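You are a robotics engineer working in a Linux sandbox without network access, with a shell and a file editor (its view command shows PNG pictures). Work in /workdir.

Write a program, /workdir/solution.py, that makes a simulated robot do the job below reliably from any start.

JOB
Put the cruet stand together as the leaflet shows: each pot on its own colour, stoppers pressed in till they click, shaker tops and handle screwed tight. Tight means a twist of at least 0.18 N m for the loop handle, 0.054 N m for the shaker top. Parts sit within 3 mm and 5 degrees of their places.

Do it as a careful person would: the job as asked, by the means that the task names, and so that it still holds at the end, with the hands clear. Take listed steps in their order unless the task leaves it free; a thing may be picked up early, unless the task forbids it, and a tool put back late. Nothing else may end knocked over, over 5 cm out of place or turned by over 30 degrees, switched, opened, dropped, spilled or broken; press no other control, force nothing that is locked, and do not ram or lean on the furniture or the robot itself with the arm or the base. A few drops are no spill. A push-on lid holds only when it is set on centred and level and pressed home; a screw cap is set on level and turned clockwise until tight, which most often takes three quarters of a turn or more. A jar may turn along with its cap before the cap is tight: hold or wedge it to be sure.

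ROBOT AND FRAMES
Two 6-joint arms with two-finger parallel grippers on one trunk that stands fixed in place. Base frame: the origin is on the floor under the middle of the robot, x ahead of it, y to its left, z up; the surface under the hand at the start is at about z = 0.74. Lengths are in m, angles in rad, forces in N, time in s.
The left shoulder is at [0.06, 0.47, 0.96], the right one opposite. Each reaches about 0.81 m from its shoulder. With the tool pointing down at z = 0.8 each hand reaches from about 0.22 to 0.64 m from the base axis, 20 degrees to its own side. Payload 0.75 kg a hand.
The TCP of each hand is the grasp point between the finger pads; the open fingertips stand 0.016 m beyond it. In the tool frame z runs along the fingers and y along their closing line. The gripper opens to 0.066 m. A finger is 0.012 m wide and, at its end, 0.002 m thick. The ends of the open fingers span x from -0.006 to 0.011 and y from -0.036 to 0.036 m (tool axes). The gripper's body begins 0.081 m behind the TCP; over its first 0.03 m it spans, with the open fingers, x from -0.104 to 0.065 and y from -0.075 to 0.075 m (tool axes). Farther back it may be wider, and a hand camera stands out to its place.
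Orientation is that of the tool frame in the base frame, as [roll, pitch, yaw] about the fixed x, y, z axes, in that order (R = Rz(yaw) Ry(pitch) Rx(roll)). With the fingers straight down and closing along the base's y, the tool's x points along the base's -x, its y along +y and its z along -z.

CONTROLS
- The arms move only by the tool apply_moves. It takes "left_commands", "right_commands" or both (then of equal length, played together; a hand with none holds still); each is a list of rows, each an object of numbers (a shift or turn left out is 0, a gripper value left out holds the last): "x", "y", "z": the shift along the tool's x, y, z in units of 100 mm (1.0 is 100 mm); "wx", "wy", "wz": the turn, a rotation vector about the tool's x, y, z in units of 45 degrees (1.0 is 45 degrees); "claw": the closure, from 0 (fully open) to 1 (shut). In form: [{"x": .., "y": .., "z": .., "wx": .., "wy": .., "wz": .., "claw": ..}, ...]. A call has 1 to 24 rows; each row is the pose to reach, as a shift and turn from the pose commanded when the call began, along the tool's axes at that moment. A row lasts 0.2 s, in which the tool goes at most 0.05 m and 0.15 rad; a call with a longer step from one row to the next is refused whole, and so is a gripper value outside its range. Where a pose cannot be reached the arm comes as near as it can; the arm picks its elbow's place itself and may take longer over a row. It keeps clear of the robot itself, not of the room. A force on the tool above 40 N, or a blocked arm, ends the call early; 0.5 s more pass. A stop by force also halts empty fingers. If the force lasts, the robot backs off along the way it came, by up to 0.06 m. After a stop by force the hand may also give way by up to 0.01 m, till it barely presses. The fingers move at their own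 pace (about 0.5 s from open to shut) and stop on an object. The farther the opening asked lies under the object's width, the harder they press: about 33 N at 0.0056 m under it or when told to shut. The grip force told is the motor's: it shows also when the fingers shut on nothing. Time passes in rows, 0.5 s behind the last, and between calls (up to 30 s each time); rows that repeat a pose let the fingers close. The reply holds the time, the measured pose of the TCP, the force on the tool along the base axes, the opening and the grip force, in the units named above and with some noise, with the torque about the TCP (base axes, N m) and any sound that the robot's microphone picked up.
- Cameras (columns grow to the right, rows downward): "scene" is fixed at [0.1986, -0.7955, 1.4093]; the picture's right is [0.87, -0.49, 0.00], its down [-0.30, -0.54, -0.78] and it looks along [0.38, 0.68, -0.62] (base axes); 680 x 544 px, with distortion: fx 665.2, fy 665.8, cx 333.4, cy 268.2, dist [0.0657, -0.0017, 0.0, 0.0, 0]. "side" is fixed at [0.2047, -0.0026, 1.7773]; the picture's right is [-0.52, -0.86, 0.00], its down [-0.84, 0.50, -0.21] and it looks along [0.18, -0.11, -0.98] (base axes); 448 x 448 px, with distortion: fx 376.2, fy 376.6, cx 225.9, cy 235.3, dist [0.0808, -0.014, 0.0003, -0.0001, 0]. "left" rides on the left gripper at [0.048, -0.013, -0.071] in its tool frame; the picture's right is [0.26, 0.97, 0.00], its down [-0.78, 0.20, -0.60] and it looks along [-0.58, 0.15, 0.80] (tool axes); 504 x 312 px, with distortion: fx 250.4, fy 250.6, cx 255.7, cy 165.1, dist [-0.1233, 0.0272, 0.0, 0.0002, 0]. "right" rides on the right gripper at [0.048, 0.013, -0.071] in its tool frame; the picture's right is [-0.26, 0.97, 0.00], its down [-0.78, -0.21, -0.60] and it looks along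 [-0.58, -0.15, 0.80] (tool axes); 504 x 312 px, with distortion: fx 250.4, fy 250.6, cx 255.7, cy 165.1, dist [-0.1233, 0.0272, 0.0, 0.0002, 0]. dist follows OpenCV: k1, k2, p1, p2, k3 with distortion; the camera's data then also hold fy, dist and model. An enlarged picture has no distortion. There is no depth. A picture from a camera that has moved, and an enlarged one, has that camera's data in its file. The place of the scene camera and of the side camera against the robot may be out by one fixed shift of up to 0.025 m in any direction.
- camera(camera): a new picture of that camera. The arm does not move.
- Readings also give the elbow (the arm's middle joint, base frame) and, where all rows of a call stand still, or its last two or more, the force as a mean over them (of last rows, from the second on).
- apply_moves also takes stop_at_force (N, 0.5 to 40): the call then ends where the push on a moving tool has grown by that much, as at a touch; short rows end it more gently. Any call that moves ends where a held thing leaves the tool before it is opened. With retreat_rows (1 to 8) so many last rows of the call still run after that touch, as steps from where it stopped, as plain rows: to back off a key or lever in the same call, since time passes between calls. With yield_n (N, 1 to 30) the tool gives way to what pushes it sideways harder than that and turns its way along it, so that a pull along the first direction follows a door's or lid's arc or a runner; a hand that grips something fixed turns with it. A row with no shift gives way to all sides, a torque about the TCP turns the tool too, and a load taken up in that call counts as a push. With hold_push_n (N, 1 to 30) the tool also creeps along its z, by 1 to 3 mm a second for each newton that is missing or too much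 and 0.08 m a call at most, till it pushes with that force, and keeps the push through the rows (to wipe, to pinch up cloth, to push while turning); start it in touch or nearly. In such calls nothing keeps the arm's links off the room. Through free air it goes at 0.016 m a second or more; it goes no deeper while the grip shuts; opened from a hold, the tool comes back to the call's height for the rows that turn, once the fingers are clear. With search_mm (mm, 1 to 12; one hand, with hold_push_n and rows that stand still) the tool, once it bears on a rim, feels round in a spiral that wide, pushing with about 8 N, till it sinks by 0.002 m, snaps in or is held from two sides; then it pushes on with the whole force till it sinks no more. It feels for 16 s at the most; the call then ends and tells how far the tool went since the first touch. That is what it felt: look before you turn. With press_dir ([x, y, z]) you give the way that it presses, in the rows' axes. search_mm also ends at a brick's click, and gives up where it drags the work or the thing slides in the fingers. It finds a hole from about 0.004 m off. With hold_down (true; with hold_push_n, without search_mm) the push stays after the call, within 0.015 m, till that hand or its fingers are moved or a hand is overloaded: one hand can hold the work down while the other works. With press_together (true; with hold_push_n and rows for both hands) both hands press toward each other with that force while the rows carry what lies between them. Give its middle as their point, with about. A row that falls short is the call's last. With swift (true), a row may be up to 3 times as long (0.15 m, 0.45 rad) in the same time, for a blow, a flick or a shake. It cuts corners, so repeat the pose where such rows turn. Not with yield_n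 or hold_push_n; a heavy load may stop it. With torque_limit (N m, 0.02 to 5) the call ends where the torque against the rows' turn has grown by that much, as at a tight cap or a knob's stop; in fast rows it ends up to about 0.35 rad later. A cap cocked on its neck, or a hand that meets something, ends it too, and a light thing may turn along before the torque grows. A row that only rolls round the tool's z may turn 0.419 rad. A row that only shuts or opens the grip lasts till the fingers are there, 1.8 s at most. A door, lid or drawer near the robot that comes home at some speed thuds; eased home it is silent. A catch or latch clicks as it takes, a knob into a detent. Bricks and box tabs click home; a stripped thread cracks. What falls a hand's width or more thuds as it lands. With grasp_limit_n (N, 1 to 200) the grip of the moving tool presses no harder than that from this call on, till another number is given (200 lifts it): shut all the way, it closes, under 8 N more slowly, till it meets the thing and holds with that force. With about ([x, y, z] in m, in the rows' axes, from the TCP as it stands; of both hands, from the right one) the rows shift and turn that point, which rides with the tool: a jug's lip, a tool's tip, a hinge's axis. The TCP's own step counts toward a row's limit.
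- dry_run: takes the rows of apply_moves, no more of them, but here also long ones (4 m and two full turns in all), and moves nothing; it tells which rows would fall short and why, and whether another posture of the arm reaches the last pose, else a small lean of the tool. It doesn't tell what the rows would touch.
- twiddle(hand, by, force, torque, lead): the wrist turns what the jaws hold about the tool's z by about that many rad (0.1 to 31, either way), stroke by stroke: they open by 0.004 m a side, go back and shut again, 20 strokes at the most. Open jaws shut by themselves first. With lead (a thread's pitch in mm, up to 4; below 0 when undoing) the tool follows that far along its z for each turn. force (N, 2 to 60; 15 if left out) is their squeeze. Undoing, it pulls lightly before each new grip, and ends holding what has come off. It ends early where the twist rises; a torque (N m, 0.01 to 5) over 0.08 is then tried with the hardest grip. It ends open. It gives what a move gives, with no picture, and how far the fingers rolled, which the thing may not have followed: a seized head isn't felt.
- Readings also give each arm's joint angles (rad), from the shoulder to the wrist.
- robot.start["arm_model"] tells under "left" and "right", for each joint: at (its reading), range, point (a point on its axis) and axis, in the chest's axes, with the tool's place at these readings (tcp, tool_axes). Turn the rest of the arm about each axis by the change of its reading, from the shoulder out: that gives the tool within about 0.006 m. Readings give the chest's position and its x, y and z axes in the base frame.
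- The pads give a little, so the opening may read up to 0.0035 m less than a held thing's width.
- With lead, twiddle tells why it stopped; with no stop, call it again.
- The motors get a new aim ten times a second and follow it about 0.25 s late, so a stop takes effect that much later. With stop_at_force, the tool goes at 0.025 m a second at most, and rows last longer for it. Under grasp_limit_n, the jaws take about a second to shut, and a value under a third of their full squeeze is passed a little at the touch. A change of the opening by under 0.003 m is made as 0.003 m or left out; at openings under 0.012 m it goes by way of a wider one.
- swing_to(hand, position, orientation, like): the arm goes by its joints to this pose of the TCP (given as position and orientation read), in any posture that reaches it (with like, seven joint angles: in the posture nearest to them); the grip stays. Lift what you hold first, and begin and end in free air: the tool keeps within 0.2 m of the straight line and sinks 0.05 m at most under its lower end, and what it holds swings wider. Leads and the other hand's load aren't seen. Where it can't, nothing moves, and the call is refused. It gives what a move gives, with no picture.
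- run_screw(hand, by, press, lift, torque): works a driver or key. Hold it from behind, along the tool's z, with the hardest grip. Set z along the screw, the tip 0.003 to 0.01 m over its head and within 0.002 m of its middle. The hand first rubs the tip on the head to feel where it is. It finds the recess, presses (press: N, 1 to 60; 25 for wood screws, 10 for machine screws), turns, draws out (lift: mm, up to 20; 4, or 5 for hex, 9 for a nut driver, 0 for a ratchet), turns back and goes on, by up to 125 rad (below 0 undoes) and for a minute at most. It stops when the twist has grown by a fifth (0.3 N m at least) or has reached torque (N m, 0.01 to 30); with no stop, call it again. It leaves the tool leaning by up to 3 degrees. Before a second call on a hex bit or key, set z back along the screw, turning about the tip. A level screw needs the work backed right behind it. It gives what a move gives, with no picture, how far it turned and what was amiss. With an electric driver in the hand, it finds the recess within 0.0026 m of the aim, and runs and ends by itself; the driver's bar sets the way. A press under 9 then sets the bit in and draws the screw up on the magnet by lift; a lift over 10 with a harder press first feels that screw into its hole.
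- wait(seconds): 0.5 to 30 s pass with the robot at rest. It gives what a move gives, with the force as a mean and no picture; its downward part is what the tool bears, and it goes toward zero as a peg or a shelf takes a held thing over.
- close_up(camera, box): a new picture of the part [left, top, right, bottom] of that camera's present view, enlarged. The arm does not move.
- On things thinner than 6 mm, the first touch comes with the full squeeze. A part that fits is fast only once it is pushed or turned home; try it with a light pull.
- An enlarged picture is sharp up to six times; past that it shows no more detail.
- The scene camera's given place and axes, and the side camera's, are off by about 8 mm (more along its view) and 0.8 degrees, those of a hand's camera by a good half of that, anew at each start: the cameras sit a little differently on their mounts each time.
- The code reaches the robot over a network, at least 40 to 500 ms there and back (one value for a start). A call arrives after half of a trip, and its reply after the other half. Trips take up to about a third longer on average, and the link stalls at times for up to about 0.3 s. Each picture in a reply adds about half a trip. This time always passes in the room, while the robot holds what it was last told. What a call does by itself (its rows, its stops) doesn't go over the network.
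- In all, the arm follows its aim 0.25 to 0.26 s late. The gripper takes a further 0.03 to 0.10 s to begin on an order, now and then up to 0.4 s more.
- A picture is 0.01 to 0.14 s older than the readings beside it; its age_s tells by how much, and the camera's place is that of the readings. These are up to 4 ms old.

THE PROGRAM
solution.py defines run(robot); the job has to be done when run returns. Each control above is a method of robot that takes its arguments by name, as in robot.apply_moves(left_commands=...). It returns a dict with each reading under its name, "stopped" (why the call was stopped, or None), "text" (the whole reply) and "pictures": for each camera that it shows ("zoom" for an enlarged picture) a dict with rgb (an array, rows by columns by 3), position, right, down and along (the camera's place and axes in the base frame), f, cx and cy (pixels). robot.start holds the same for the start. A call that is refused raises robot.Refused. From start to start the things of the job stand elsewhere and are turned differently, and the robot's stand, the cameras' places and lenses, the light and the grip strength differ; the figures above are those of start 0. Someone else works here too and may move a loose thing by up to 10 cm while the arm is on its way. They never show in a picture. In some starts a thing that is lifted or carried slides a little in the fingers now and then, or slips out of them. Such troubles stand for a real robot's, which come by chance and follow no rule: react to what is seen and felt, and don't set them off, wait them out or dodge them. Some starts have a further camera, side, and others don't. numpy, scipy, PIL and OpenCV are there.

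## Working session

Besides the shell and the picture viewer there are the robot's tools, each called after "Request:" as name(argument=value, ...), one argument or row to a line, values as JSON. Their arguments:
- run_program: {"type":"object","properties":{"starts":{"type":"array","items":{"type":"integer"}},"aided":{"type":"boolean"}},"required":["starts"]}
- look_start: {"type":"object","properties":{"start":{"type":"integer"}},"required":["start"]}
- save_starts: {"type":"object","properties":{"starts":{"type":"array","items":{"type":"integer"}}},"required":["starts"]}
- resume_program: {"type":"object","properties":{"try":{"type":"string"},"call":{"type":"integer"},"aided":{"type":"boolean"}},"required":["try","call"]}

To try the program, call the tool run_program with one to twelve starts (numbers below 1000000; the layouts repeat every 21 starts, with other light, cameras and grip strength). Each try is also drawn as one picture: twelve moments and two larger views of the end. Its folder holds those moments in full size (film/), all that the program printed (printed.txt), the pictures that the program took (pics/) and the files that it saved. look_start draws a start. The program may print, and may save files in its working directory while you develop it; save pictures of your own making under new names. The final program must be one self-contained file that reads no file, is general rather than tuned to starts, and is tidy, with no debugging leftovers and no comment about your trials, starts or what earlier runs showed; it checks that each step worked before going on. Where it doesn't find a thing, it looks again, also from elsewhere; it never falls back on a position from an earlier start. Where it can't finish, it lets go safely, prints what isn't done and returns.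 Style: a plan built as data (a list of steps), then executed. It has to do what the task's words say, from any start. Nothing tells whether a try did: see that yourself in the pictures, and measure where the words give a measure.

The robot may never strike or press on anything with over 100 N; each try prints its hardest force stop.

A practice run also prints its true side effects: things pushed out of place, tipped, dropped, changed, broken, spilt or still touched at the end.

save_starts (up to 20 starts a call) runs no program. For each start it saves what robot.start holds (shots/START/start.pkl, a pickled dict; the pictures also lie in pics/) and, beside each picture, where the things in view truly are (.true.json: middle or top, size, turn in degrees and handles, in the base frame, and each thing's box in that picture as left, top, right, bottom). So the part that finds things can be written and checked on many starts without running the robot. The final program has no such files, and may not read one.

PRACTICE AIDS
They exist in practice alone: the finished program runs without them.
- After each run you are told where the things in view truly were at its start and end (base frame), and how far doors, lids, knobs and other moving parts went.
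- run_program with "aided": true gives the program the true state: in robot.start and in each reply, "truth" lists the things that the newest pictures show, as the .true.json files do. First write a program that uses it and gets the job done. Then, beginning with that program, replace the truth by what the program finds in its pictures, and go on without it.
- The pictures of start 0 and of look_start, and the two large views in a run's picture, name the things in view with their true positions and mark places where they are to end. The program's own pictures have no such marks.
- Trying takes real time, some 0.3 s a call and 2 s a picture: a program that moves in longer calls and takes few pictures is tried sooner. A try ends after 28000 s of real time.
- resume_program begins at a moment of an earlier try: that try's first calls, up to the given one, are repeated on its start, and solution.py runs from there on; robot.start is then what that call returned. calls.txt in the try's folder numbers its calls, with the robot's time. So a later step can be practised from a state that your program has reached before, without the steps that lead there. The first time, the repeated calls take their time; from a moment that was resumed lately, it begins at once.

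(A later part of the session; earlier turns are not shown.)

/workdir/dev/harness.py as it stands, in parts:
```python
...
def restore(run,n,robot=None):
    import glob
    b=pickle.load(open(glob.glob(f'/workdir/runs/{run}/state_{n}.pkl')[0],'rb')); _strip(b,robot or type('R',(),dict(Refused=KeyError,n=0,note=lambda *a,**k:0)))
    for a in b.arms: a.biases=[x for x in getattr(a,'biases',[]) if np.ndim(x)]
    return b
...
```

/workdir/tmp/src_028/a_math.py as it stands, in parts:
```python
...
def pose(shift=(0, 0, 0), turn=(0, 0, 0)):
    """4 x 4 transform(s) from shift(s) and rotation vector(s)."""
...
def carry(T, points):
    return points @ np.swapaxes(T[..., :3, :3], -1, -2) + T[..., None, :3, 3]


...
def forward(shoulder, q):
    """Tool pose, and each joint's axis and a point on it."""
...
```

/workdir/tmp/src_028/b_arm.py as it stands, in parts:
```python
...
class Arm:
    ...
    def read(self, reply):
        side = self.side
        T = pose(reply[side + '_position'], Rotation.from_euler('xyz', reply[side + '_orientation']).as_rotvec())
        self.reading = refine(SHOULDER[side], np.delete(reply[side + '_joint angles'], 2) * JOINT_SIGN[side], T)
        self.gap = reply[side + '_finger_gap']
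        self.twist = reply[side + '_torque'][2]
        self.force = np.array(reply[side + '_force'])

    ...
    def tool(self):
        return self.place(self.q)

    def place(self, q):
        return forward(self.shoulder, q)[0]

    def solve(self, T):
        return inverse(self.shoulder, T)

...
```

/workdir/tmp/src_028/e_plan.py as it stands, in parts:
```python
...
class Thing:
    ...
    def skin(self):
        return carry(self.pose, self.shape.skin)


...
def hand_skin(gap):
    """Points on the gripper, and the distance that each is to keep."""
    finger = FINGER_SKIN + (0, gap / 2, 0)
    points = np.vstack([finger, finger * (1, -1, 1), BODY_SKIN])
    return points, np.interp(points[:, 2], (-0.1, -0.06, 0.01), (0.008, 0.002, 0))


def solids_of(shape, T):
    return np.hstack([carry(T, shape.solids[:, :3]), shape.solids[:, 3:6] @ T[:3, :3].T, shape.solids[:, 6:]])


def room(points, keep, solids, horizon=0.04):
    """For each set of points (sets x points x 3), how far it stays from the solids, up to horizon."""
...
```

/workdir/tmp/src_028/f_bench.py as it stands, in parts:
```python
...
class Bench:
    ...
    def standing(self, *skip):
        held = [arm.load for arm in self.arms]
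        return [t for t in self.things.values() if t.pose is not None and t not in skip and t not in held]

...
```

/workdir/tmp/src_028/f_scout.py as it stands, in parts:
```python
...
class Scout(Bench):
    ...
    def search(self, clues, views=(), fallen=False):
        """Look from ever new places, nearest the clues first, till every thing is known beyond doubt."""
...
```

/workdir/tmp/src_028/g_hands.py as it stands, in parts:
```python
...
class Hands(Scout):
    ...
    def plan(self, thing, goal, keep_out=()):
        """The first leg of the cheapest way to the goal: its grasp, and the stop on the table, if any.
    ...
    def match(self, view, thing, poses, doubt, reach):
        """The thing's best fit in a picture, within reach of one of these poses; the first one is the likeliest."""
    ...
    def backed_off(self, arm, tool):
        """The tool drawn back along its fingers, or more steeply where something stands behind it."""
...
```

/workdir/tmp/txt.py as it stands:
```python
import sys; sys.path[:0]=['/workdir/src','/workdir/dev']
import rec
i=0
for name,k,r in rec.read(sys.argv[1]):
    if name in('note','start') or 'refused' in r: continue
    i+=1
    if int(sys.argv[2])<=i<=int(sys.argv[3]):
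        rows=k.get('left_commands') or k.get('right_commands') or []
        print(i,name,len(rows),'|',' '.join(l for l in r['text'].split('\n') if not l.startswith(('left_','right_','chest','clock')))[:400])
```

```bash
cd /workdir && cat src/d_view.py
```

```text
from c_shape import *


# -------------------------------------------------------------------- vision

class View:
    """A hand camera's picture, with the joint readings and finger gap it was taken at."""

    def __init__(self, picture, arm, reading=None):
        self.arm, self.gap = arm, arm.gap + 1.5 * MM * bool(arm.load)
        self.rgb = picture['rgb']
        self.number = getattr(arm.robot, 'n', 0)  # dev
        self.size = np.array(self.rgb.shape[1::-1])
        self.focal = np.array([picture['f'], picture.get('fy', picture['f'])])
        self.centre = np.array([picture['cx'], picture['cy']])
        self.bend = np.array(picture.get('dist', (0, 0))[:2])
        told = camera_frame(picture) @ np.linalg.inv(arm.told_mount)
        self.reading = refine(SHOULDER[arm.side], arm.reading, told) if reading is None else reading
        self.refresh()

    def refresh(self):
        self.tool = self.arm.place(self.reading + self.arm.offset)
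        self.frame = self.tool @ self.arm.mount
        self.eye = self.frame[:3, 3]
        self.veil = self.finger_depths()
        return self

    def finger_depths(self):
        """For each 4 x 4 block of pixels, how far off the finger is that shows there; infinite where none does."""
        flat = straight = (np.dstack(np.meshgrid(*(np.arange(2, n + 3, 4) for n in self.size))) - self.centre) / self.focal
        for _ in range(4):
            r2 = (straight ** 2).sum(-1, keepdims=True)
            straight = flat / (1 + self.bend[0] * r2 + self.bend[1] * r2 ** 2)
        mount, depths = self.arm.mount, np.full(flat.shape[:2], np.inf)
        rays = unit(np.dstack([straight, np.ones(depths.shape)])).reshape(-1, 3) @ mount[:3, :3].T
        for mirror in ((1, 1, 1), (1, -1, 1)):
            for faces in FINGER_FACES:
                ahead = 0.3 * MM - faces @ np.append((mount[:3, 3] - self.arm.pads) * mirror - self.gap / 2 * EY, 1)
                pace = (faces[:, :3] * mirror / ahead[:, None]).astype(np.float32) @ rays.T.astype(np.float32)
                enter, leave = pace[ahead < 0].min(0, initial=9e9), pace[ahead > 0].max(0, initial=0)
                depths = np.minimum(depths, np.where(enter > leave, 1 / np.maximum(enter, 1e-9), np.inf).reshape(depths.shape))
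        return ndimage.minimum_filter(depths, 3)

    def project(self, points):
        q = (points - self.eye) @ self.frame[:3, :3]
        flat = q[..., :2] / np.maximum(q[..., 2:], 0.2 * np.abs(q[..., :2]).sum(-1, keepdims=True) + 1e-6)
        r2 = np.minimum((flat ** 2).sum(-1, keepdims=True), 2)
        return flat * (1 + self.bend[0] * r2 + self.bend[1] * r2 ** 2) * self.focal + self.centre

    def pixel(self, point):
        """The length that a pixel spans at this point."""
        return max((point - self.eye) @ self.frame[:3, 2], 0.02) / self.focal[0]

    def clear(self, uv, border=3, depth=np.inf):
        """Which pixels lie in the picture, with no finger nearer than depth."""
        cell = np.clip(uv, 0, self.size - 1).astype(int) // 4
        inside = ((uv >= border) & (uv < self.size - 1 - border)).all(-1)
        return inside & (self.veil[cell[..., 1], cell[..., 0]] >= depth)

    def shows(self, points):
        return self.clear(self.project(points), depth=np.linalg.norm(points - self.eye, axis=-1))

    @functools.lru_cache(40)
    def tones(self, shiny):
        """The picture with colour stressed over brightness; for polished metal, hardly anything but colour."""
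        if shiny:
            mix = np.array([(-260, 350, -90), (-50, -50, 100), (3, 3, 3)], np.float32)
            return cv2.transform(np.log(cv2.GaussianBlur(self.rgb.astype(np.float32), (0, 0), 0.6) + 20), mix)
        return cv2.transform(self.rgb.astype(np.float32), 2 * np.eye(3) - 1.4 / 3)

    def tints(self):
        """A blurred picture of red over green, blue over green, and brightness, as logarithms."""
        soft = np.log(cv2.GaussianBlur(self.rgb.astype(np.float32), (0, 0), self.focal[0] / 160) + 12)
        red, green, blue = cv2.split(soft)
        return np.dstack([red - green, blue - green, green - np.median(green[::4, ::4][np.isinf(self.veil[:len(green[::4]), :len(green[0, ::4])])])])

    def merit(self, points):
        """How well the points are seen: best from near by and from above, and not at all behind a finger."""
        rays = points - self.eye
        return self.clear(self.project(points), 5) * (rays[..., 2] / (rays ** 2).sum(-1)) ** 2 * self.focal[0] / 5e3

    def unhidden(self, points, others):
        free = np.ones(len(points), bool)
        for shape, T in others:
            rays, middle = unit(points - self.eye), carry(T, shape.middle[None])[0] - self.eye
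            near = np.flatnonzero(free & (middle @ middle - (rays @ middle) ** 2 < shape.radius ** 2))
            if len(near):
                back = np.linalg.inv(T)
                free[near] = ~shape.hides(carry(back, self.eye[None])[0], carry(back, points[near]))
        return free

    def outline(self, shape, T, others=()):
        points, tangents = shape.outline((self.eye - T[:3, 3]) @ T[:3, :3], T[2, :3])
        free = self.unhidden(carry(T, points), others)
        return points[free], tangents[free]

    def trace(self, T, points, tangents):
        """Pixels and edge normals of an outline."""
        uv = self.project(carry(T, points))
        return uv, unit(self.project(carry(T, points + 0.1 * MM * tangents)) - uv)[:, ::-1] * (1, -1)

    def motion(self, T, points):
        """How the points' pixels move with the six freedoms of T."""
        moved = carry(T @ nudge(np.eye(6) * 1e-5), points)
        return np.moveaxis(self.project(moved) - self.project(carry(T, points)), 0, -1) / 1e-5


def sample(image, uv):
    return cv2.remap(image, uv.astype(np.float32), None, cv2.INTER_LINEAR, borderMode=cv2.BORDER_REPLICATE)


def edge_field(image):
    """Each pixel's edge direction as a doubled angle, of length near 1 on a clear edge."""
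    smooth = cv2.GaussianBlur(image.astype(np.float32), (0, 0), 0.8)
    gx, gy = cv2.Sobel(smooth, -1, 1, 0, scale=1 / 8), cv2.Sobel(smooth, -1, 0, 1, scale=1 / 8)
    xx, yy, xy = (cv2.transform(a * b, np.ones((1, 3))) for a, b in ((gx, gx), (gy, gy), (gx, gy)))
    return np.dstack([xx - yy, 2 * xy]) / (xx + yy + 40)[..., None]


def slide(view, shape, poses, doubt, reach, others=()):
    """Shift each pose's outline over the picture by up to reach; returns (score, pose), best first."""
    nearest, traces = np.linalg.norm(carry(poses[0], shape.skin) - view.eye, axis=1).min(), []
    for T in poses:
        points, tangents = view.outline(shape, T, others)
        use = view.shows(carry(T, points)) if nearest < 0.11 else np.ones(len(points), bool)
        if use.sum() >= 12:
            traces.append((T, points[use].mean(0), len(points), *view.trace(T, points[use], tangents[use])))
    if not traces:
        return []
    pixel = view.pixel(carry(traces[0][0], traces[0][1][None])[0])
    scale = min(1, pixel / max(0.5 * MM, min(shape.radius, nearest / 2) / 60))
    shift, every = int(reach / pixel * scale) + 1, np.vstack([trace[3] for trace in traces])
    low, high = np.clip([every.min(0), every.max(0)], -0.3 * view.size, 1.3 * view.size)
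    size = ((high - low) * scale).astype(int) + 2
    grid = np.dstack(np.meshgrid(*(np.arange(-shift, n + shift) / scale for n in size))) + low
    patch = sample(cv2.GaussianBlur(view.tones(shape.shiny), (0, 0), 0.45 / scale), grid)
    clear = view.clear(grid, depth=nearest).astype(np.float32)
    field = cv2.GaussianBlur(edge_field(patch) * clear[..., None], (0, 0), 0.8)
    found = []
    for T, anchor, whole, uv, normal in traces:
        col, row = np.clip(np.round((uv - low) * scale).astype(int), 0, size - 1).T
        stencil, angle = np.zeros((*size[::-1], 3), np.float32), 2 * heading(normal)
        np.add.at(stencil, (row, col), np.stack([np.cos(angle), np.sin(angle), 1 + 0 * angle], 1))
        shown = cv2.matchTemplate(clear, stencil[..., 2].copy(), cv2.TM_CCORR)
        score = cv2.matchTemplate(field, stencil[..., :2].copy(), cv2.TM_CCORR) / (0.7 * shown + 0.3 * whole)
        _, best, _, where = cv2.minMaxLoc(score)
        point, lever = carry(T, anchor[None]), T[:3, :3] @ np.hstack([np.eye(3), np.cross(np.eye(3), anchor).T])
        J = (view.project(point + 1e-5 * np.eye(3)) - view.project(point)).T / 1e-5
        play = lever @ doubt @ lever.T
        lift = play @ J.T @ np.linalg.inv(J @ play @ J.T + 1e-3 * np.eye(2))
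        want = view.project(point)[0] + (np.array(where) - shift) / scale
        for _ in range(3):
            T = pose(lift @ (want - view.project(carry(T, anchor[None]))[0])) @ T
        found.append((best, T))
    return sorted(found, key=lambda entry: -entry[0])


def nearest_edges(image, uv, normal, reach, blur):
    """Distance along each normal to the most likely edge, and how clear that edge is (0 to 1)."""
    pace = blur / 2
    t = np.arange(-int(reach / pace) - 6, int(reach / pace) + 7) * pace
    tangent = normal[:, ::-1] * (1, -1)
    across = uv[:, None] + normal[:, None] * t[:, None]
    left, middle, right = (sample(image, across + tangent[:, None] * k * blur) for k in (-1.5, 0, 1.5))
    slope = ndimage.gaussian_filter1d((left + middle + right) / 3, 1.6, axis=1, order=1) * 2
    askew = np.linalg.norm(ndimage.gaussian_filter1d(right - left, 1.6, axis=1), axis=2) / 3
    strength = np.linalg.norm(slope, axis=2)
    inner = strength[:, 1:-1]
    peak = (inner > strength[:, :-2]) & (inner >= strength[:, 2:]) & (np.abs(t[1:-1]) <= reach)
    clarity = inner ** 2 / (inner ** 2 + 2 * askew[:, 1:-1] ** 2 + 12)
    merit = peak * clarity * inner ** 0.4 * np.exp(-(t[1:-1] / reach) ** 2)
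    rows, best = np.arange(len(uv)), merit.argmax(1)
    a, b, c = (strength[rows, best + k] for k in range(3))
    offset = t[best + 1] + pace * np.clip(0.5 * (a - c) / np.minimum(a - 2 * b + c, -1e-6), -0.5, 0.5)
    return offset, (peak * clarity)[rows, best]


class Fit:
    """A shape's pose drawn onto the edges of a picture, held near a prior with the given covariance."""

    def __init__(self, view, shape, T, doubt, others=(), prior=None, reach=2.5 * MM):
        prior, image, firmness = T if prior is None else prior, view.tones(shape.shiny), np.linalg.inv(doubt)
        pixel = view.pixel(carry(T, shape.middle[None])[0])
        blur, finest = max(1, 0.22 * MM / pixel), max(2.2, 0.55 * MM / pixel)
        self.view, self.pose, self.support, self.share = view, T, 0, 0
        self.weight, self.pull = np.zeros((6, 6)), np.zeros(6)
        for turn, span in enumerate(np.geomspace(max(reach / pixel, finest), finest, 6)):
            if turn % 3 == 0:
                points, tangents = view.outline(shape, T)
                free = view.unhidden(carry(T, points), others)
            uv, normal = view.trace(T, points, tangents)
            use = free & view.shows(carry(T, points))
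            if use.sum() < 12:
                return
            offset, clarity = nearest_edges(image, uv[use], normal[use], span, blur)
            J = np.einsum('nij,ni->nj', view.motion(T, points[use]), normal[use])
            noise = (span / 3) ** 2 * max(1, use.sum() / 40)
            change, drift = np.zeros(6), gap_between(prior, T)
            for _ in range(4):
                weight = clarity / (1 + ((offset - J @ change) / (0.45 * span)) ** 2) ** 2 / noise
                normal_matrix, pull = J.T * weight @ J, J.T * weight @ offset
                change = np.linalg.solve(normal_matrix + firmness, pull - firmness @ drift)
            T = T @ nudge(change)
        self.pose, self.weight, self.pull = T, normal_matrix, pull - normal_matrix @ change
        self.share = use.mean()
        self.support = np.mean(clarity * np.exp(-((offset - J @ change) / (0.7 * finest)) ** 2))
        self.detail = points[use], uv[use], normal[use], offset - J @ change, weight * noise, J


def triangulate(views, shape, T, doubt, others, reaches=(4 * MM, 2 * MM)):
    """The pose that suits several pictures at once, and how well their edges support it."""
    prior = T
    for reach in reaches:
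        firmness = np.linalg.inv(doubt)
        pull = firmness @ gap_between(T, prior)
        for fit in [Fit(view, shape, T, doubt, others, prior, reach) for view in views]:
            soften = np.linalg.inv(np.eye(6) + fit.weight * np.repeat([0.6 * MM, 0.4 * DEG], 3) ** 2)
            firmness = firmness + soften @ fit.weight
            pull = pull + soften @ (fit.weight @ gap_between(T, fit.pose) + fit.pull)
        T = T @ nudge(np.linalg.solve(firmness, pull))
    checks = [Fit(view, shape, T, np.diag(np.repeat([0.5 * MM, 0.3 * DEG], 3) ** 2), others, None, MM) for view in views]
    shown = sum(fit.share for fit in checks)
    return T, sum(fit.support * fit.share for fit in checks) / (shown + 0.2)


TINTS = {'green': (-0.32, -0.36, -0.25), 'brown': (0.31, -0.22, -0.6), 'red': (0.8, -0.1, -0.75),
         'yellow': (0.2, -0.78, -0.15), 'blue': (-0.13, 0.44, -0.9), 'white': (0.02, -0.05, 0.1),
         'black': (0.01, -0.05, -0.9), 'metal': (0.01, -0.06, 0), 'wood': (0.28, -0.42, -0.1)}


def tinted(views, points, colour):
    """How well the pictures agree (0 to 1) that these points lie in something of this colour."""
    usual = np.array(TINTS[colour])
    firmness = np.linalg.inv(np.diag([0.07, 0.08, 0.3]) ** 2 + np.outer(usual, usual) * 0.3 ** 2)
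    total, weight = 0, 0.02
    for view in views:
        off = sample(view.tints, view.project(points).reshape(1, -1, 2)).reshape(points.shape) - usual
        merit = view.merit(points)
        total, weight = total + merit * np.exp(-(off @ firmness * off).sum(-1) / 8), weight + merit
    return total / weight


class Atlas:
    """Pictures laid together onto level planes, where the edges that truly lie at that height add up."""

    def __init__(self, views, cell=2 * MM):
        self.views, self.cell, self.layers = views, cell, {}
        coarse = [np.arange(low, high, 8 * cell) for low, high in ((0.17, 0.84), (-0.66, 0.72))]
        self.grid = np.stack(np.meshgrid(*coarse, TABLE, indexing='ij'), -1)[:, :, 0]
        self.corner = self.grid[0, 0] - (3.5 * cell, 3.5 * cell, 0)

    def layer(self, height):
        if height not in self.layers:
            total = np.zeros((8 * self.grid.shape[0], 8 * self.grid.shape[1], 3), np.float32)
            for view in self.views:
                points = self.grid + height * EZ
                merit = view.merit(points).astype(np.float32)
                if merit.max() > 0.03:
                    part = ndimage.find_objects(ndimage.binary_dilation(merit > 0.03).astype(int))[0]
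                    uv, merit = (cv2.resize(a[part], None, fx=8, fy=8) for a in (view.project(points), merit))
                    blur = 0.4 * self.cell / view.pixel(points[part].mean((0, 1)))
                    field = edge_field(sample(cv2.GaussianBlur(view.tones(False), (0, 0), blur), uv))
                    weight = (merit * view.clear(uv, 4))[..., None]
                    total[tuple(slice(8 * s.start, 8 * s.stop) for s in part)] += np.dstack([field * weight, weight])
            self.layers[height] = cv2.GaussianBlur(total[..., :2] / (total[..., 2:] + 0.15), (0, 0), 0.7)
        return self.layers[height]

    def peaks(self, shape, poses, count):
        """Shift each pose over the table; returns the best scores and poses, one for each place."""
        size, best, which = int(shape.radius / self.cell) + 2, -1, 0
        for index, T in enumerate(poses):
            points, tangents = shape.outline((10 * EZ - T[:3, 3]) @ T[:3, :3], T[2, :3])
            points, angle = carry(T, points), -2 * heading(tangents @ T[:3, :3].T)
            cells, score = np.round(points[:, :2] / self.cell).astype(int) + size, 0
            steps = np.round(4 * np.log(points[:, 2].clip(6 * MM) + 0.012))
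            for step in np.unique(steps):
                own, stencil = steps == step, np.zeros((2 * size + 1, 2 * size + 1, 2), np.float32)
                np.add.at(stencil, tuple(cells[own].T), np.stack([np.cos(angle[own]), np.sin(angle[own])], 1))
                if own.mean() > 0.08:
                    field = self.layer(round(points[own, 2].mean() / 0.004) * 0.004)
                    field = cv2.copyMakeBorder(field, *[size] * 4, cv2.BORDER_CONSTANT)
                    score = score + cv2.matchTemplate(field, stencil, cv2.TM_CCORR) / len(points)
            best, which = np.maximum(best, score), np.where(score > best, index, which)
        cells = np.argwhere(best == cv2.dilate(best, np.ones((9, 9))))
        cells = cells[np.argsort(-best[tuple(cells.T)])[:count]]
        shifts = self.corner + np.pad(cells * self.cell, ((0, 0), (0, 1)))
        return best[tuple(cells.T)], pose(shifts) @ np.array(poses)[which[tuple(cells.T)]]


# --------------------------------------------------------------- calibration

class Spot:
    """Where a thing lies, for as long as it is not moved."""

    def __init__(self, T, spread):
        self.pose, self.prior, self.spread = T, T, np.array(spread, float)
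        self.doubt = np.diag(self.spread ** 2)


class Rig:
    """Joint offsets, camera mounts and all spots, solved together from every fit so far."""

    def __init__(self, arms):
        self.arms, self.sights = arms, []
        # Errors that turn the hand leave the TCP nearly in place, so some of them go together.
        ties = np.eye(15)
        ties[0, 3], ties[6, [1, 2, 4]], ties[7, 3], ties[8, [1, 2]] = 0.315, (-0.18, -0.35, -0.2), 0.04, -0.26
        spread = np.r_[np.array([0.15, 0.3, 0.4, 3.5, 2.5, 3.5]) * DEG, np.array([1.3, 1.7, 1.4, 4, 4, 7]) * MM,
                       [0.35 * DEG] * 3]
        self.prior = np.kron(np.eye(2), ties.T / spread ** 2 @ ties)
        self.doubt = np.linalg.inv(self.prior)

    def add(self, spot, fit):
        view = fit.view
        floor = np.repeat([0.15 * MM + 0.0006 * np.linalg.norm(fit.pose[:3, 3] - view.eye), 0.15 * DEG], 3)
        soften = np.linalg.inv(np.eye(6) + fit.weight * floor ** 2)
        weight = soften @ fit.weight
        shift = np.linalg.solve(fit.weight + np.diag(np.repeat([0.02, 0.3], 3) ** -2.), fit.pull)
        self.sights.append((spot, view.arm.side, view.reading, np.linalg.inv(view.frame) @ fit.pose, weight, shift))

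    def solve(self, rounds=2):
        spots = list({id(sight[0]): sight[0] for sight in self.sights}.values())
        index = np.array([spots.index(sight[0]) for sight in self.sights])
        sides, readings, seen, weights, shifts = (np.array([sight[k] for sight in self.sights]) for k in range(1, 6))
        poses, priors = np.array([s.pose for s in spots]), np.array([s.prior for s in spots])
        firmness = np.array([s.spread for s in spots]) ** -2.
        for _ in range(rounds):
            J, miss = np.zeros((len(index), 6, 30)), np.zeros((len(index), 6))
            for k, arm in enumerate(self.arms):
                own = np.flatnonzero(sides == arm.side)
                if len(own):
                    tool, axes, points = forward(arm.shoulder, readings[own] + arm.offset)
                    camera, T = tool @ arm.mount, poses[index[own]]
                    lens = np.swapaxes(camera[:, :3, :3], 1, 2)
                    turn = np.concatenate([axes, 0 * lens, 0 * lens, lens], 1)
                    pivot = np.concatenate([points, np.repeat(camera[:, None, :3, 3], 9, 1)], 1)
                    move = np.cross(turn, T[:, None, :3, 3] - pivot)
                    move[:, 6:9], move[:, 9:12] = np.eye(3), lens
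                    twist = np.concatenate([move @ T[:, :3, :3], turn @ T[:, :3, :3]], 2)
                    J[own, :, 15 * k:15 * k + 15] = -np.swapaxes(twist, 1, 2)
                    miss[own] = gap_between(camera @ seen[own], T) - shifts[own]
            errors, drift = np.concatenate([arm.errors for arm in self.arms]), gap_between(priors, poses)
            trust = np.ones(len(index))
            for _ in range(5):
                W = weights * trust[:, None, None]
                WJ, Wm = W @ J, np.einsum('nij,nj->ni', W, miss)
                own, link, pull = firmness[:, :, None] * np.eye(6), np.zeros((len(spots), 6, 30)), firmness * drift
                for total, terms in ((own, W), (link, WJ), (pull, Wm)):
                    np.add.at(total, index, terms)
                own = np.linalg.inv(own)
                through = (own @ link).reshape(-1, 30)
                self.doubt = np.linalg.inv(J.reshape(-1, 30).T @ WJ.reshape(-1, 30) + self.prior
                                           - link.reshape(-1, 30).T @ through)
                change = -self.doubt @ (J.reshape(-1, 30).T @ Wm.ravel() + self.prior @ errors
                                        - through.T @ pull.ravel())
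                moves = -np.einsum('nij,nj->ni', own, pull + link @ change)
                left = miss + J @ change + moves[index]
                self.misfit = np.einsum('ni,nij,nj->n', left, weights, left)
                trust = 1 / (1 + self.misfit / 10)
            poses = poses @ nudge(moves)
            for arm, part in zip(self.arms, change.reshape(2, -1)):
                arm.errors += part
        for spot, T, doubt in zip(spots, poses, own):
            spot.pose, spot.doubt = T, doubt
```

View /workdir/tmp/m.png

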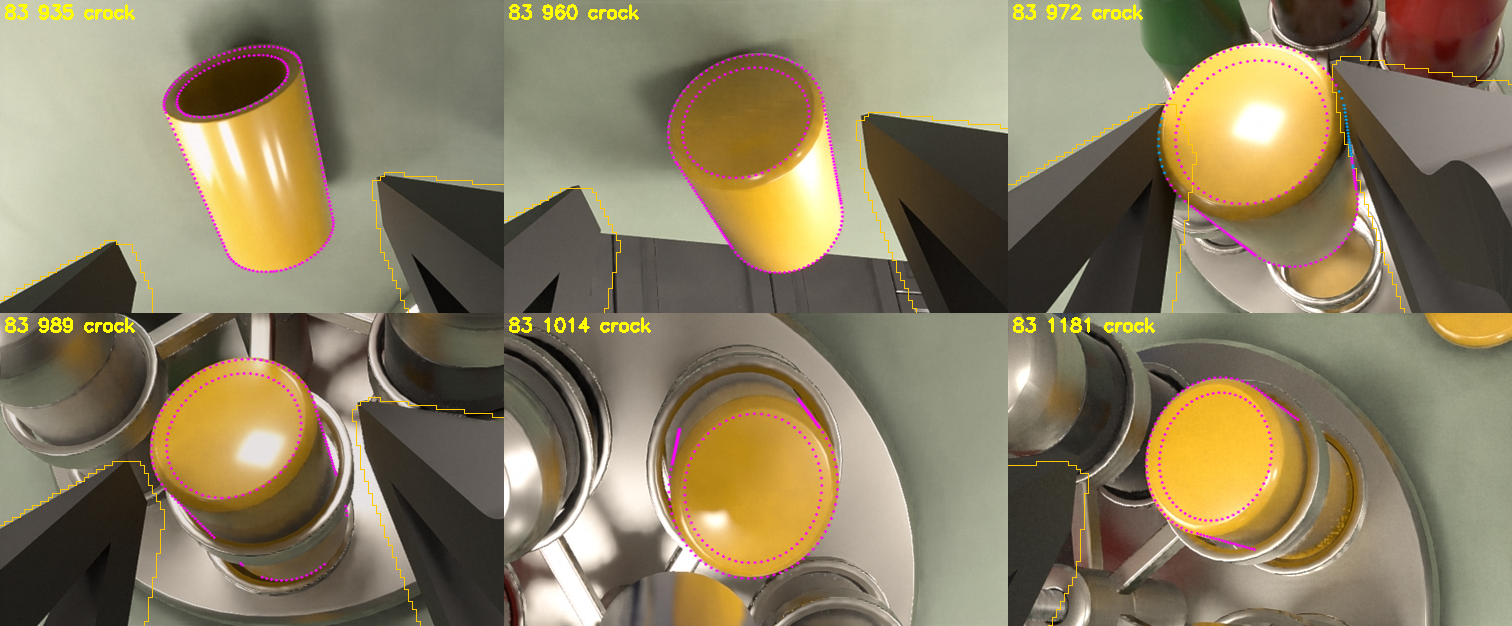

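```bash
cd /workdir && cat tmp/q.py; for a in "028_start83 989 996" "028_start69 550 558"; do echo "== $a"; python3 tmp/q.py $a; done; grep -n -B8 -A6 "TROUBLE" runs/028_start69/log.txt runs/028_start50/log.txt runs/028_start47/log.txt | cut -c1-220 | sed 's/runs.028_start//; s/.log.txt//'
```

```text
import sys; sys.path[:0]=['/workdir/dev']
from dv import *
L=[l for l in rec.read(sys.argv[1]) if l[0]!='note' and 'refused' not in l[2]]
for i in range(int(sys.argv[2]),int(sys.argv[3])):
    name,k,r=L[i]
    if name!='apply_moves': continue
    h='left' if 'left_commands' in k else 'right'
    print(i,h,np.array(r[h+'_position'])*1e3,r[h+'_force'],r[h+'_torque'],np.array(r[h+'_joint angles']),r[h+'_elbow'],[x for x in r['text'].split('\n') if not x.startswith(('left','right','chest','clock','stopped'))])
== 028_start83 989 996
990 right [334.9 -85.  811.6] [1.1, 2.7, -2.8] [0.01, -0.08, -0.05] [ 1.23  0.54  0.    2.09 -1.82  0.73 -0.65] [0.1289, -0.2759, 1.1861] []
991 right [334.9 -84.3 815.8] [1.0, 2.4, -3.0] [0.0, -0.06, -0.05] [ 1.23  0.53  0.    2.09 -1.81  0.73 -0.67] [0.1279, -0.2782, 1.188] []
992 right [334.8 -84.3 815.9] [1.0, 2.1, -2.7] [0.05, -0.1, -0.01] [ 1.23  0.53  0.    2.09 -1.81  0.73 -0.67] [0.1279, -0.2791, 1.1888] []
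993 left [ 306.1  531.2 1077.4] [-1.6, 0.8, -0.4] [-0.02, 0.07, -0.06] [-0.28 -0.37  0.    1.89  0.05  1.59 -0.08] [0.01, 0.455, 1.261] []
994 left [ 307.3  531.3 1077.4] [-0.4, 0.3, 1.2] [-0.05, 0.05, -0.01] [-0.28 -0.37  0.    1.89  0.05  1.59 -0.08] [0.01, 0.455, 1.261] []
995 right [ 358.2 -122.4  820.2] [0.5, 0.2, -2.4] [-0.01, 0.02, -0.04] [ 0.87  0.38  0.    2.26 -3.06  0.32 -0.64] [0.1659, -0.343, 1.2171] []
== 028_start69 550 558
552 right [372.9  41.9 862.8] [3.1, 4.3, -1.4] [-0.05, -0.01, 0.01] [ 1.12  0.72  0.    1.22 -0.42  0.84 -2.15] [0.165, -0.251, 1.146] []
553 right [ 299.1 -158.5 1204. ] [0.8, 3.7, 2.0] [0.02, 0.01, 0.07] [ 1.2  -0.2   0.    1.49 -0.59  1.33 -1.37] [0.0602, -0.47, 1.266] []
554 right [ 313.  -137.1  821.3] [-0.1, -2.2, 7.6] [0.42, 0.99, 0.17] [ 1.22  0.56  0.    1.77 -0.76  1.12 -0.86] [0.132, -0.273, 1.182] []
555 left [ 295.4  535.2 1081.6] [-2.1, -0.6, -1.9] [0.04, 0.06, -0.05] [-0.24 -0.34  0.    1.85 -0.04  1.69  0.02] [0.0182, 0.46, 1.2629] []
556 left [ 295.5  535.2 1081.8] [-2.2, -0.5, -1.7] [0.01, 0.0, -0.01] [-0.24 -0.34  0.    1.85 -0.04  1.69  0.02] [0.0182, 0.46, 1.2629] []
557 right [ 313.3 -139.4  829.3] [0.0, 1.1, -2.0] [0.07, 0.01, 0.01] [ 1.22  0.55  0.    1.77 -0.74  1.15 -0.88] [0.1309, -0.2761, 1.1861] []
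69-226-[533 796] measure gallery sup 0.66 share 0.49  [ 0.56 -0.27 -0.21] [-0.    0.03  0.02]
69-227-[540 803] probe [0. 0. 0.] from [-0.28 -0.53  0.59]
69-228-[541 805]   at [ 0.05  1.03 -7.  ] [ 0.6 -0.3  1.6]
69-229-[545 809]   down [-0.44  1.45  1.47] [-0.7 -1.4  2.9]
69-230-[551 815] measure pepper shaker sup 0.76 share 0.96  [ 0.49 -0.22  1.16] [ 2.03 -0.23 -0.87]
69-231-[551 815] sits pepper shaker [-0.03  0.74  1.18] 2.0
69-232-[551 815] == fit first top
69-233-[551 815] plan first top direct 3.1 pick 0.1 put 0.2
69:234:[554 829] TROUBLE Trouble('the right arm was held up on its way')
69-235-[558 833] plan first top direct 3.1 pick 0.1 put 0.2
69-236-[563 844] measure first top sup 0.77 share 1.00  [0.21 0.01 0.35] [-0.07  0.02 -0.15]
69-237-[565 846] review crock 0.84/0.5
69-238-[572 854] take first top right miss [0.66 0.15 2.72] gap 34.5 of 52 at [ 2.22 -0.8  10.2 ] tilt 40 q [28. 42. 98. 47. 59. 47.] [-0.1 -0.1  2.8]
69-239-[577 868] in_hand first top sup 0.76 share 0.92 [0.12 0.14 0.8 ] [ 0.25 -0.03 -0.23]
69-240-[577 868]     bias right [-0.34  0.83]
--
50-116-[320 475]     far 0.70 after 0.70
50-117-[320 475] measure gallery sup 0.70 share 0.75  [ 0.1  -0.4  -0.35] [-0.21 -0.01  0.31]
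50-118-[320 475] align 0.09385261602787895
50-119-[320 475] == fit oil cruet
50-120-[320 475] plan oil cruet direct 0.2 pick 0.1 put 0.1
50-121-[324 481] measure oil cruet sup 0.75 share 1.00  [ 0.19 -0.13 -0.78] [ 0.35 -0.13 -0.11]
50-122-[326 482] review base 0.66/0.7 sauce stopper 0.69/0.7 handle 0.58/0.4
50-123-[329 486] take oil cruet right miss [0.05 1.01 3.89] gap 24.1 of 38 at [-0.41  0.9   5.18] tilt 10 q [56. 36. 78.  1. 56. -5.] [-1.6 -1.2  1.7]
50:124:[331 488] TROUBLE Lost('the oil cruet is not where it was expected')
50-125-[335 492] search 0 missing ['oil cruet'] doubtful []
50-126-[345 503]   found oil cruet 0.61 [352.7  -32.55 793.51] 0
50-127-[345 503] search 1 missing [] doubtful []
50-128-[345 503] align 0.09385261602787895
50-129-[345 503] plan oil cruet direct 0.3 pick 0.1 put 0.1
50-130-[349 517] measure oil cruet sup 0.77 share 1.00  [ 0.66 -0.17 -0.15] [-0.06 -0.21  0.03]
--
47-345-[958 1343]    idle 0.06 [-0.03  0.02 -0.01  0.01 -0.03  0.04  0.06  0.12] [-1.57 -3.73 -3.25] [ 0.1 -1.2 12.2] gap 34.7
47-346-[965 1351] stroke gap 35.0 push 12.5 [-2.42  0.97 -0.38] [-1.1 -0.8 14. ]
47-347-[969 1356]    idle 0.06 [0.12 0.1  0.18 0.13] [-2.42 -0.1  -3.09] [-0.9 -1.6 11.6] gap 34.3
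47-348-[978 1370] inspect second top 0.68  [-2.33 -0.43  0.19] [ 0.07  0.15 -2.61]
47-349-[978 1370] == fit crock
47-350-[978 1370] plan crock direct 1.1 pick 0.1 put 0.4
47-351-[982 1379]     far 0.06 after 0.04
47-352-[982 1379] measure crock sup 0.04 share 1.00  [-2.46  5.08 -0.01] [ 0. -0.  0.]
47:353:[982 1379] TROUBLE Lost('the crock is not where it was expected')
47-354-[986 1383] search 0 missing ['crock'] doubtful []
47-355-[996 1396]   found crock 0.73 [ 587.7  -288.63  765.8 ] 1
47-356-[996 1396] search 1 missing [] doubtful []
47-357-[996 1396] plan crock direct 1.4 pick 0.1 put 0.4
47-358-[1001 1410] measure crock sup 0.86 share 1.00  [-0.05  2.04  0.18] [0.39 0.12 0.05]
47-359-[1003 1412] review
```

```bash
cd /workdir && python3 tmp/txt.py 028_start69 554 555 | cut -c1-600; python3 tmp/txt.py 028_start83 990 993 | cut -c1-500; cat > tmp/t20.py <<'E'
import sys; sys.path[:0]=['/workdir/dev']
from harness import *; import rec
def after(run,n0,n):
    j=restore(run,n0); i=0
    for name,k,r in rec.read(run):
        if name in('note','start') or 'refused' in r: continue
        i+=1
        if i>n: break
        if 'left_position' in r:
            for arm in j.arms: arm.read(r)
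    return j
for run,n0,n,name in(('028_start69',551,554,'first top'),('028_start83',989,991,'liner')):
    j=restore(run,n0); t=j.things[name]; g,stop=j.plan(t,t.seat); arm=g.arm; tool=t.pose@g.tool; b=j.backed_off(arm,tool)
    print('goal',b[:3,3]*1e3,arm.solve(b)/DEG,'thing',t.middle*1e3); w=j.way(arm,arm.solve(b)); print(arm.q/DEG); print(w/DEG); print(arm.place(w)[:,:3,3]*1e3)
    j=after(run,n0,n); arm=j.arms[1]; print('at',arm.tool[:3,3]*1e3,arm.q/DEG,'\n',arm.tool[:3,:3]); skin,keep=hand_skin(arm.gap); P=carry(arm.tool,skin)
    for t in j.standing():
        d=room(P[:,None],0,solids_of(t.shape,t.pose),.06)
        if d.min()<.04: print(t.name,'%.1f'%(d.min()*1e3),skin[d.argmin()]*1e3,P[d.argmin()]*1e3)
    k=P[:,0].argmin(); print('min x',skin[k]*1e3,P[k]*1e3,'trunk',np.hypot(*P[:,:2].T).min()); ax=forward(arm.shoulder,arm.q)[2]; print(ax*1e3)
E
OMP_NUM_THREADS=1 python3 tmp/t20.py
```

```text
554 apply_moves 19 | right hand out of reach, approached as far as the arm can: row 19 (row 19: the arm would meet the robot's body; short by 0.015 m and 0.0 rad) right joints allow a turn about the tool's z of: [3.84, 0.0]
555 apply_moves 1 | left joints allow a turn about the tool's z of: [2.967, -2.967]
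990 apply_moves 1 | right joints allow a turn about the tool's z of: [0.0, -2.269]
991 apply_moves 24 | right hand out of reach, approached as far as the arm can: row 1 (row 1: the arm would meet the robot's body; short by 0.024 m and 0.0 rad) right joints allow a turn about the tool's z of: [0.0, -2.269]
992 apply_moves 5 | right hand out of reach, approached as far as the arm can: row 1 (row 1: the arm would meet the robot's body; short by 0.001 m and 0.122 rad) right joints allow a turn about the tool's z of: [0.0, -2.269]
993 apply_moves 1 | left joints allow a turn about the tool's z of: [2.967, -3.142]
goal [ 314.97 -133.82  804.26] [ 69.96  34.44 101.85 -45.94  61.67 -50.58] thing [ 356.   -157.8   749.99]
[  64.92   41.32   70.15  -25.91   47.33 -126.5 ]
[[  64.92   39.25   68.29  -24.46   50.89 -128.71]
 [  64.92   37.56   65.79  -23.18   54.72 -130.84]
 [  64.92   36.3    62.58  -22.05   58.84 -132.89]
 [  64.92   35.52   58.57  -21.08   63.31 -134.9 ]
 [  64.92   35.32   53.55  -20.25   68.18 -136.92]
 [  64.92   29.6    53.55  -20.25   68.18 -136.92]
 [  64.92   23.87   53.55  -20.25   68.18 -136.92]
 [  64.92   18.14   53.55  -20.25   68.18 -136.92]
 [  64.92   12.41   53.55  -20.25   68.18 -136.92]
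 [  64.92    6.68   53.55  -20.25   68.18 -136.92]
 [  64.92    0.95   53.55  -20.25   68.18 -136.92]
 [  69.96  -15.29   95.99  -40.43   77.23  -66.04]
 [  69.96   -9.56   95.99  -40.43   77.23  -66.04]
 [  69.96   -3.83   95.99  -40.43   77.23  -66.04]
 [  69.96    1.9    95.99  -40.43   77.23  -66.04]
 [  69.96    7.63   95.99  -40.43   77.23  -66.04]
 [  69.96   13.36   95.99  -40.43   77.23  -66.04]
 [  69.96   19.09   95.99  -40.43   77.23  -66.04]
 [  69.96   21.5    98.15  -41.21   73.77  -62.95]
 [  69.96   24.27   99.81  -42.16   70.46  -59.86]
 [  69.96   27.37  100.98  -43.28   67.32  -56.75]
 [  69.96   30.77  101.66  -44.55   64.38  -53.65]
 [  69.96   34.44  101.85  -45.94   61.67  -50.58]]
[[ 370.42   46.55  892.13]
 [ 370.42   46.55  920.13]
 [ 370.42   46.55  948.13]
 [ 370.42   46.55  976.13]
 [ 370.42   46.55 1004.13]
 [ 367.29   39.88 1063.78]
 [ 361.66   27.85 1122.39]
 [ 353.58   10.58 1179.38]
 [ 343.12  -11.76 1234.18]
 [ 330.4   -38.94 1286.24]
 [ 315.54  -70.69 1335.06]
 [ 293.95 -191.44 1174.74]
 [ 300.7  -172.93 1139.54]
 [ 306.21 -157.83 1102.55]
 [ 310.43 -146.26 1064.14]
 [ 313.31 -138.36 1024.68]
 [ 314.83 -134.2   984.59]
 [ 314.97 -133.82  944.26]
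 [ 314.97 -133.82  916.26]
 [ 314.97 -133.82  888.26]
 [ 314.97 -133.82  860.26]
 [ 314.97 -133.82  832.26]
 [ 314.97 -133.82  804.26]]
at [ 311.99 -131.15  822.46] [ 70.49  32.06 101.72 -45.04  63.41 -52.89] 
 [[ 0.67 -0.49  0.56]
 [-0.38 -0.87 -0.32]
 [ 0.64  0.   -0.77]]
min x [ -40.   40. -210.] [148.33 -83.99 957.71] trunk 0.17045496389345777
[[  58.1  -469.31  960.36]
 [  58.1  -469.31  960.36]
 [ 128.14 -271.64 1182.99]
 [ 200.48  -67.49  975.41]
 [ 200.48  -67.49  975.41]
 [ 311.99 -131.15  822.46]]
goal [ 418.57 -209.61  859.1 ] [36.68 24.65 95.   -0.   60.38 16.3 ] thing [ 417.42 -210.05  765.6 ]
[  69.51   30.76  119.55 -102.22   43.69  -37.61]
[[ 69.51  26.06 119.91 -97.68  42.94 -43.85]
 [ 69.51  21.6  119.74 -92.69  42.52 -50.63]
 [ 69.51  17.44 119.07 -87.41  42.52 -57.79]
 [ 36.68  22.21  93.    -0.    64.81  16.3 ]
 [ 36.68  24.65  95.    -0.    60.38  16.3 ]]
[[ 349.59  -97.95  843.1 ]
 [ 349.59  -97.95  871.1 ]
 [ 349.59  -97.95  899.1 ]
 [ 418.57 -209.61  887.1 ]
 [ 418.57 -209.61  859.1 ]]
at [348.86 -97.68 819.5 ] [  69.57   29.95  119.76 -101.73   43.47  -38.45] 
 [[ 0.53  0.28  0.8 ]
 [ 0.18 -0.96  0.22]
 [ 0.83  0.03 -0.56]]
gallery 19.0 [ -4.  -27.7  16. ] [351.69 -68.32 806.48]
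salt shaker 30.4 [  7.27 -28.08  16.  ] [357.52 -65.92 815.83]
pepper shaker 21.3 [ 2.33 28.7  16.  ] [ 371.07 -121.22  813.36]
first top 27.7 [  7.27 -28.08  16.  ] [357.52 -65.92 815.83]
second top 18.0 [ 7.27 28.08 16.  ] [ 373.49 -119.72  817.45]
crock 11.2 [ -4.  -27.7  16. ] [351.69 -68.32 806.48]
min x [ -40.  -40. -210.] [ 148.16 -113.05  901.87] trunk 0.1863683460102108
[[  65.77 -472.37  959.35]
 [  65.77 -472.37  959.35]
 [ 136.04 -283.67 1189.56]
 [ 188.86 -141.85  930.53]
 [ 188.86 -141.85  930.53]
 [ 348.86  -97.68  819.5 ]]
```

```bash
cd /workdir && cat > tmp/t21.py <<'E'
import glob,re
for f in sorted(glob.glob('/workdir/runs/02[4-9]_*/log.txt')+glob.glob('/workdir/runs/03*_*/log.txt')):
    L=open(f).read().split('\n'); last=None; takes=0; out=[]
    for i,l in enumerate(L):
        m=re.match(r'\[(\d+) (\d+)\] (.*)',l)
        if not m: continue
        if m[3].startswith('take '): last=m; takes+=1
        if 'TROUBLE Lost' in l and last and int(m[1])-int(last[1])<40:
            name=re.search(r"the (.*) is not",l)[1]
            if last[3].startswith('take '+name) and not any(' sits ' in x or 'probe' in x for x in L[L.index(last[0]):i]):
                nxt=[x for x in L[i:i+12] if 'found '+name in x]
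                out.append('   %s +%d calls +%ds %s | %s'%(name,int(m[1])-int(last[1]),int(m[2])-int(last[2]),re.findall(r'row \d+',L[i-1]),nxt[0].split(name)[1] if nxt else None))
    print(f.split('/')[-2],'takes',takes); out and print('\n'.join(out))
E
python3 tmp/t21.py; grep -h "slid sup" runs/02[6-8]_*/log.txt | awk '{print}' | cut -c1-120 | wc -l
```

```text
024_start21 takes 21
   collar +2 calls +3s [] |  0.46 [ 317.99 -352.48  754.85] 0
024_start22 takes 12
   oil stopper +2 calls +2s [] |  0.37 [435.09 241.67 757.49] 180
   oil stopper +2 calls +2s [] |  0.58 [435.27 241.92 748.49] 94
024_start26 takes 13
024_start28 takes 19
   vinegar cruet +1 calls +1s [] |  0.59 [ 445.09 -267.34  794.51] 1
   second top +2 calls +2s [] |  0.50 [313.45 195.33 749.96] 1
   second top +2 calls +2s [] |  0.50 [313.58 194.92 750.12] 0
   second top +2 calls +3s [] |  0.41 [314.3  195.35 749.46] 0
   second top +2 calls +3s [] | None
026_start43 takes 22
026_start47 takes 19
026_start48 takes 2
026_start49 takes 21
026_start62 takes 22
026_start66 takes 4
027_start47 takes 21
027_start48 takes 20
027_start51 takes 5
   crock +2 calls +3s ['row 4'] |  0.69 [573.95 -29.1  757.46] 92
027_start53 takes 23
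027_start66 takes 23
027_start83 takes 21
   second top +2 calls +3s ['row 2'] |  0.43 [ 582.24 -186.58  750.02] 0
   handle +1 calls +1s [] |  0.38 [411.84 191.02 755.49] 92
028_start47 takes 20
028_start50 takes 23
   oil cruet +2 calls +2s [] |  0.61 [352.7  -32.55 793.51] 0
028_start51 takes 31
028_start55 takes 20
028_start69 takes 19
028_start83 takes 27
   sauce stopper +2 calls +2s ['row 5'] |  0.58 [260.59 242.67 749.6 ] 92
   crock +2 calls +3s ['row 5'] |  0.57 [ 497.83 -239.09  758.  ] 94
   crock +2 calls +2s ['row 5'] |  0.48 [ 572.   -255.54  758.28] 91
78
```

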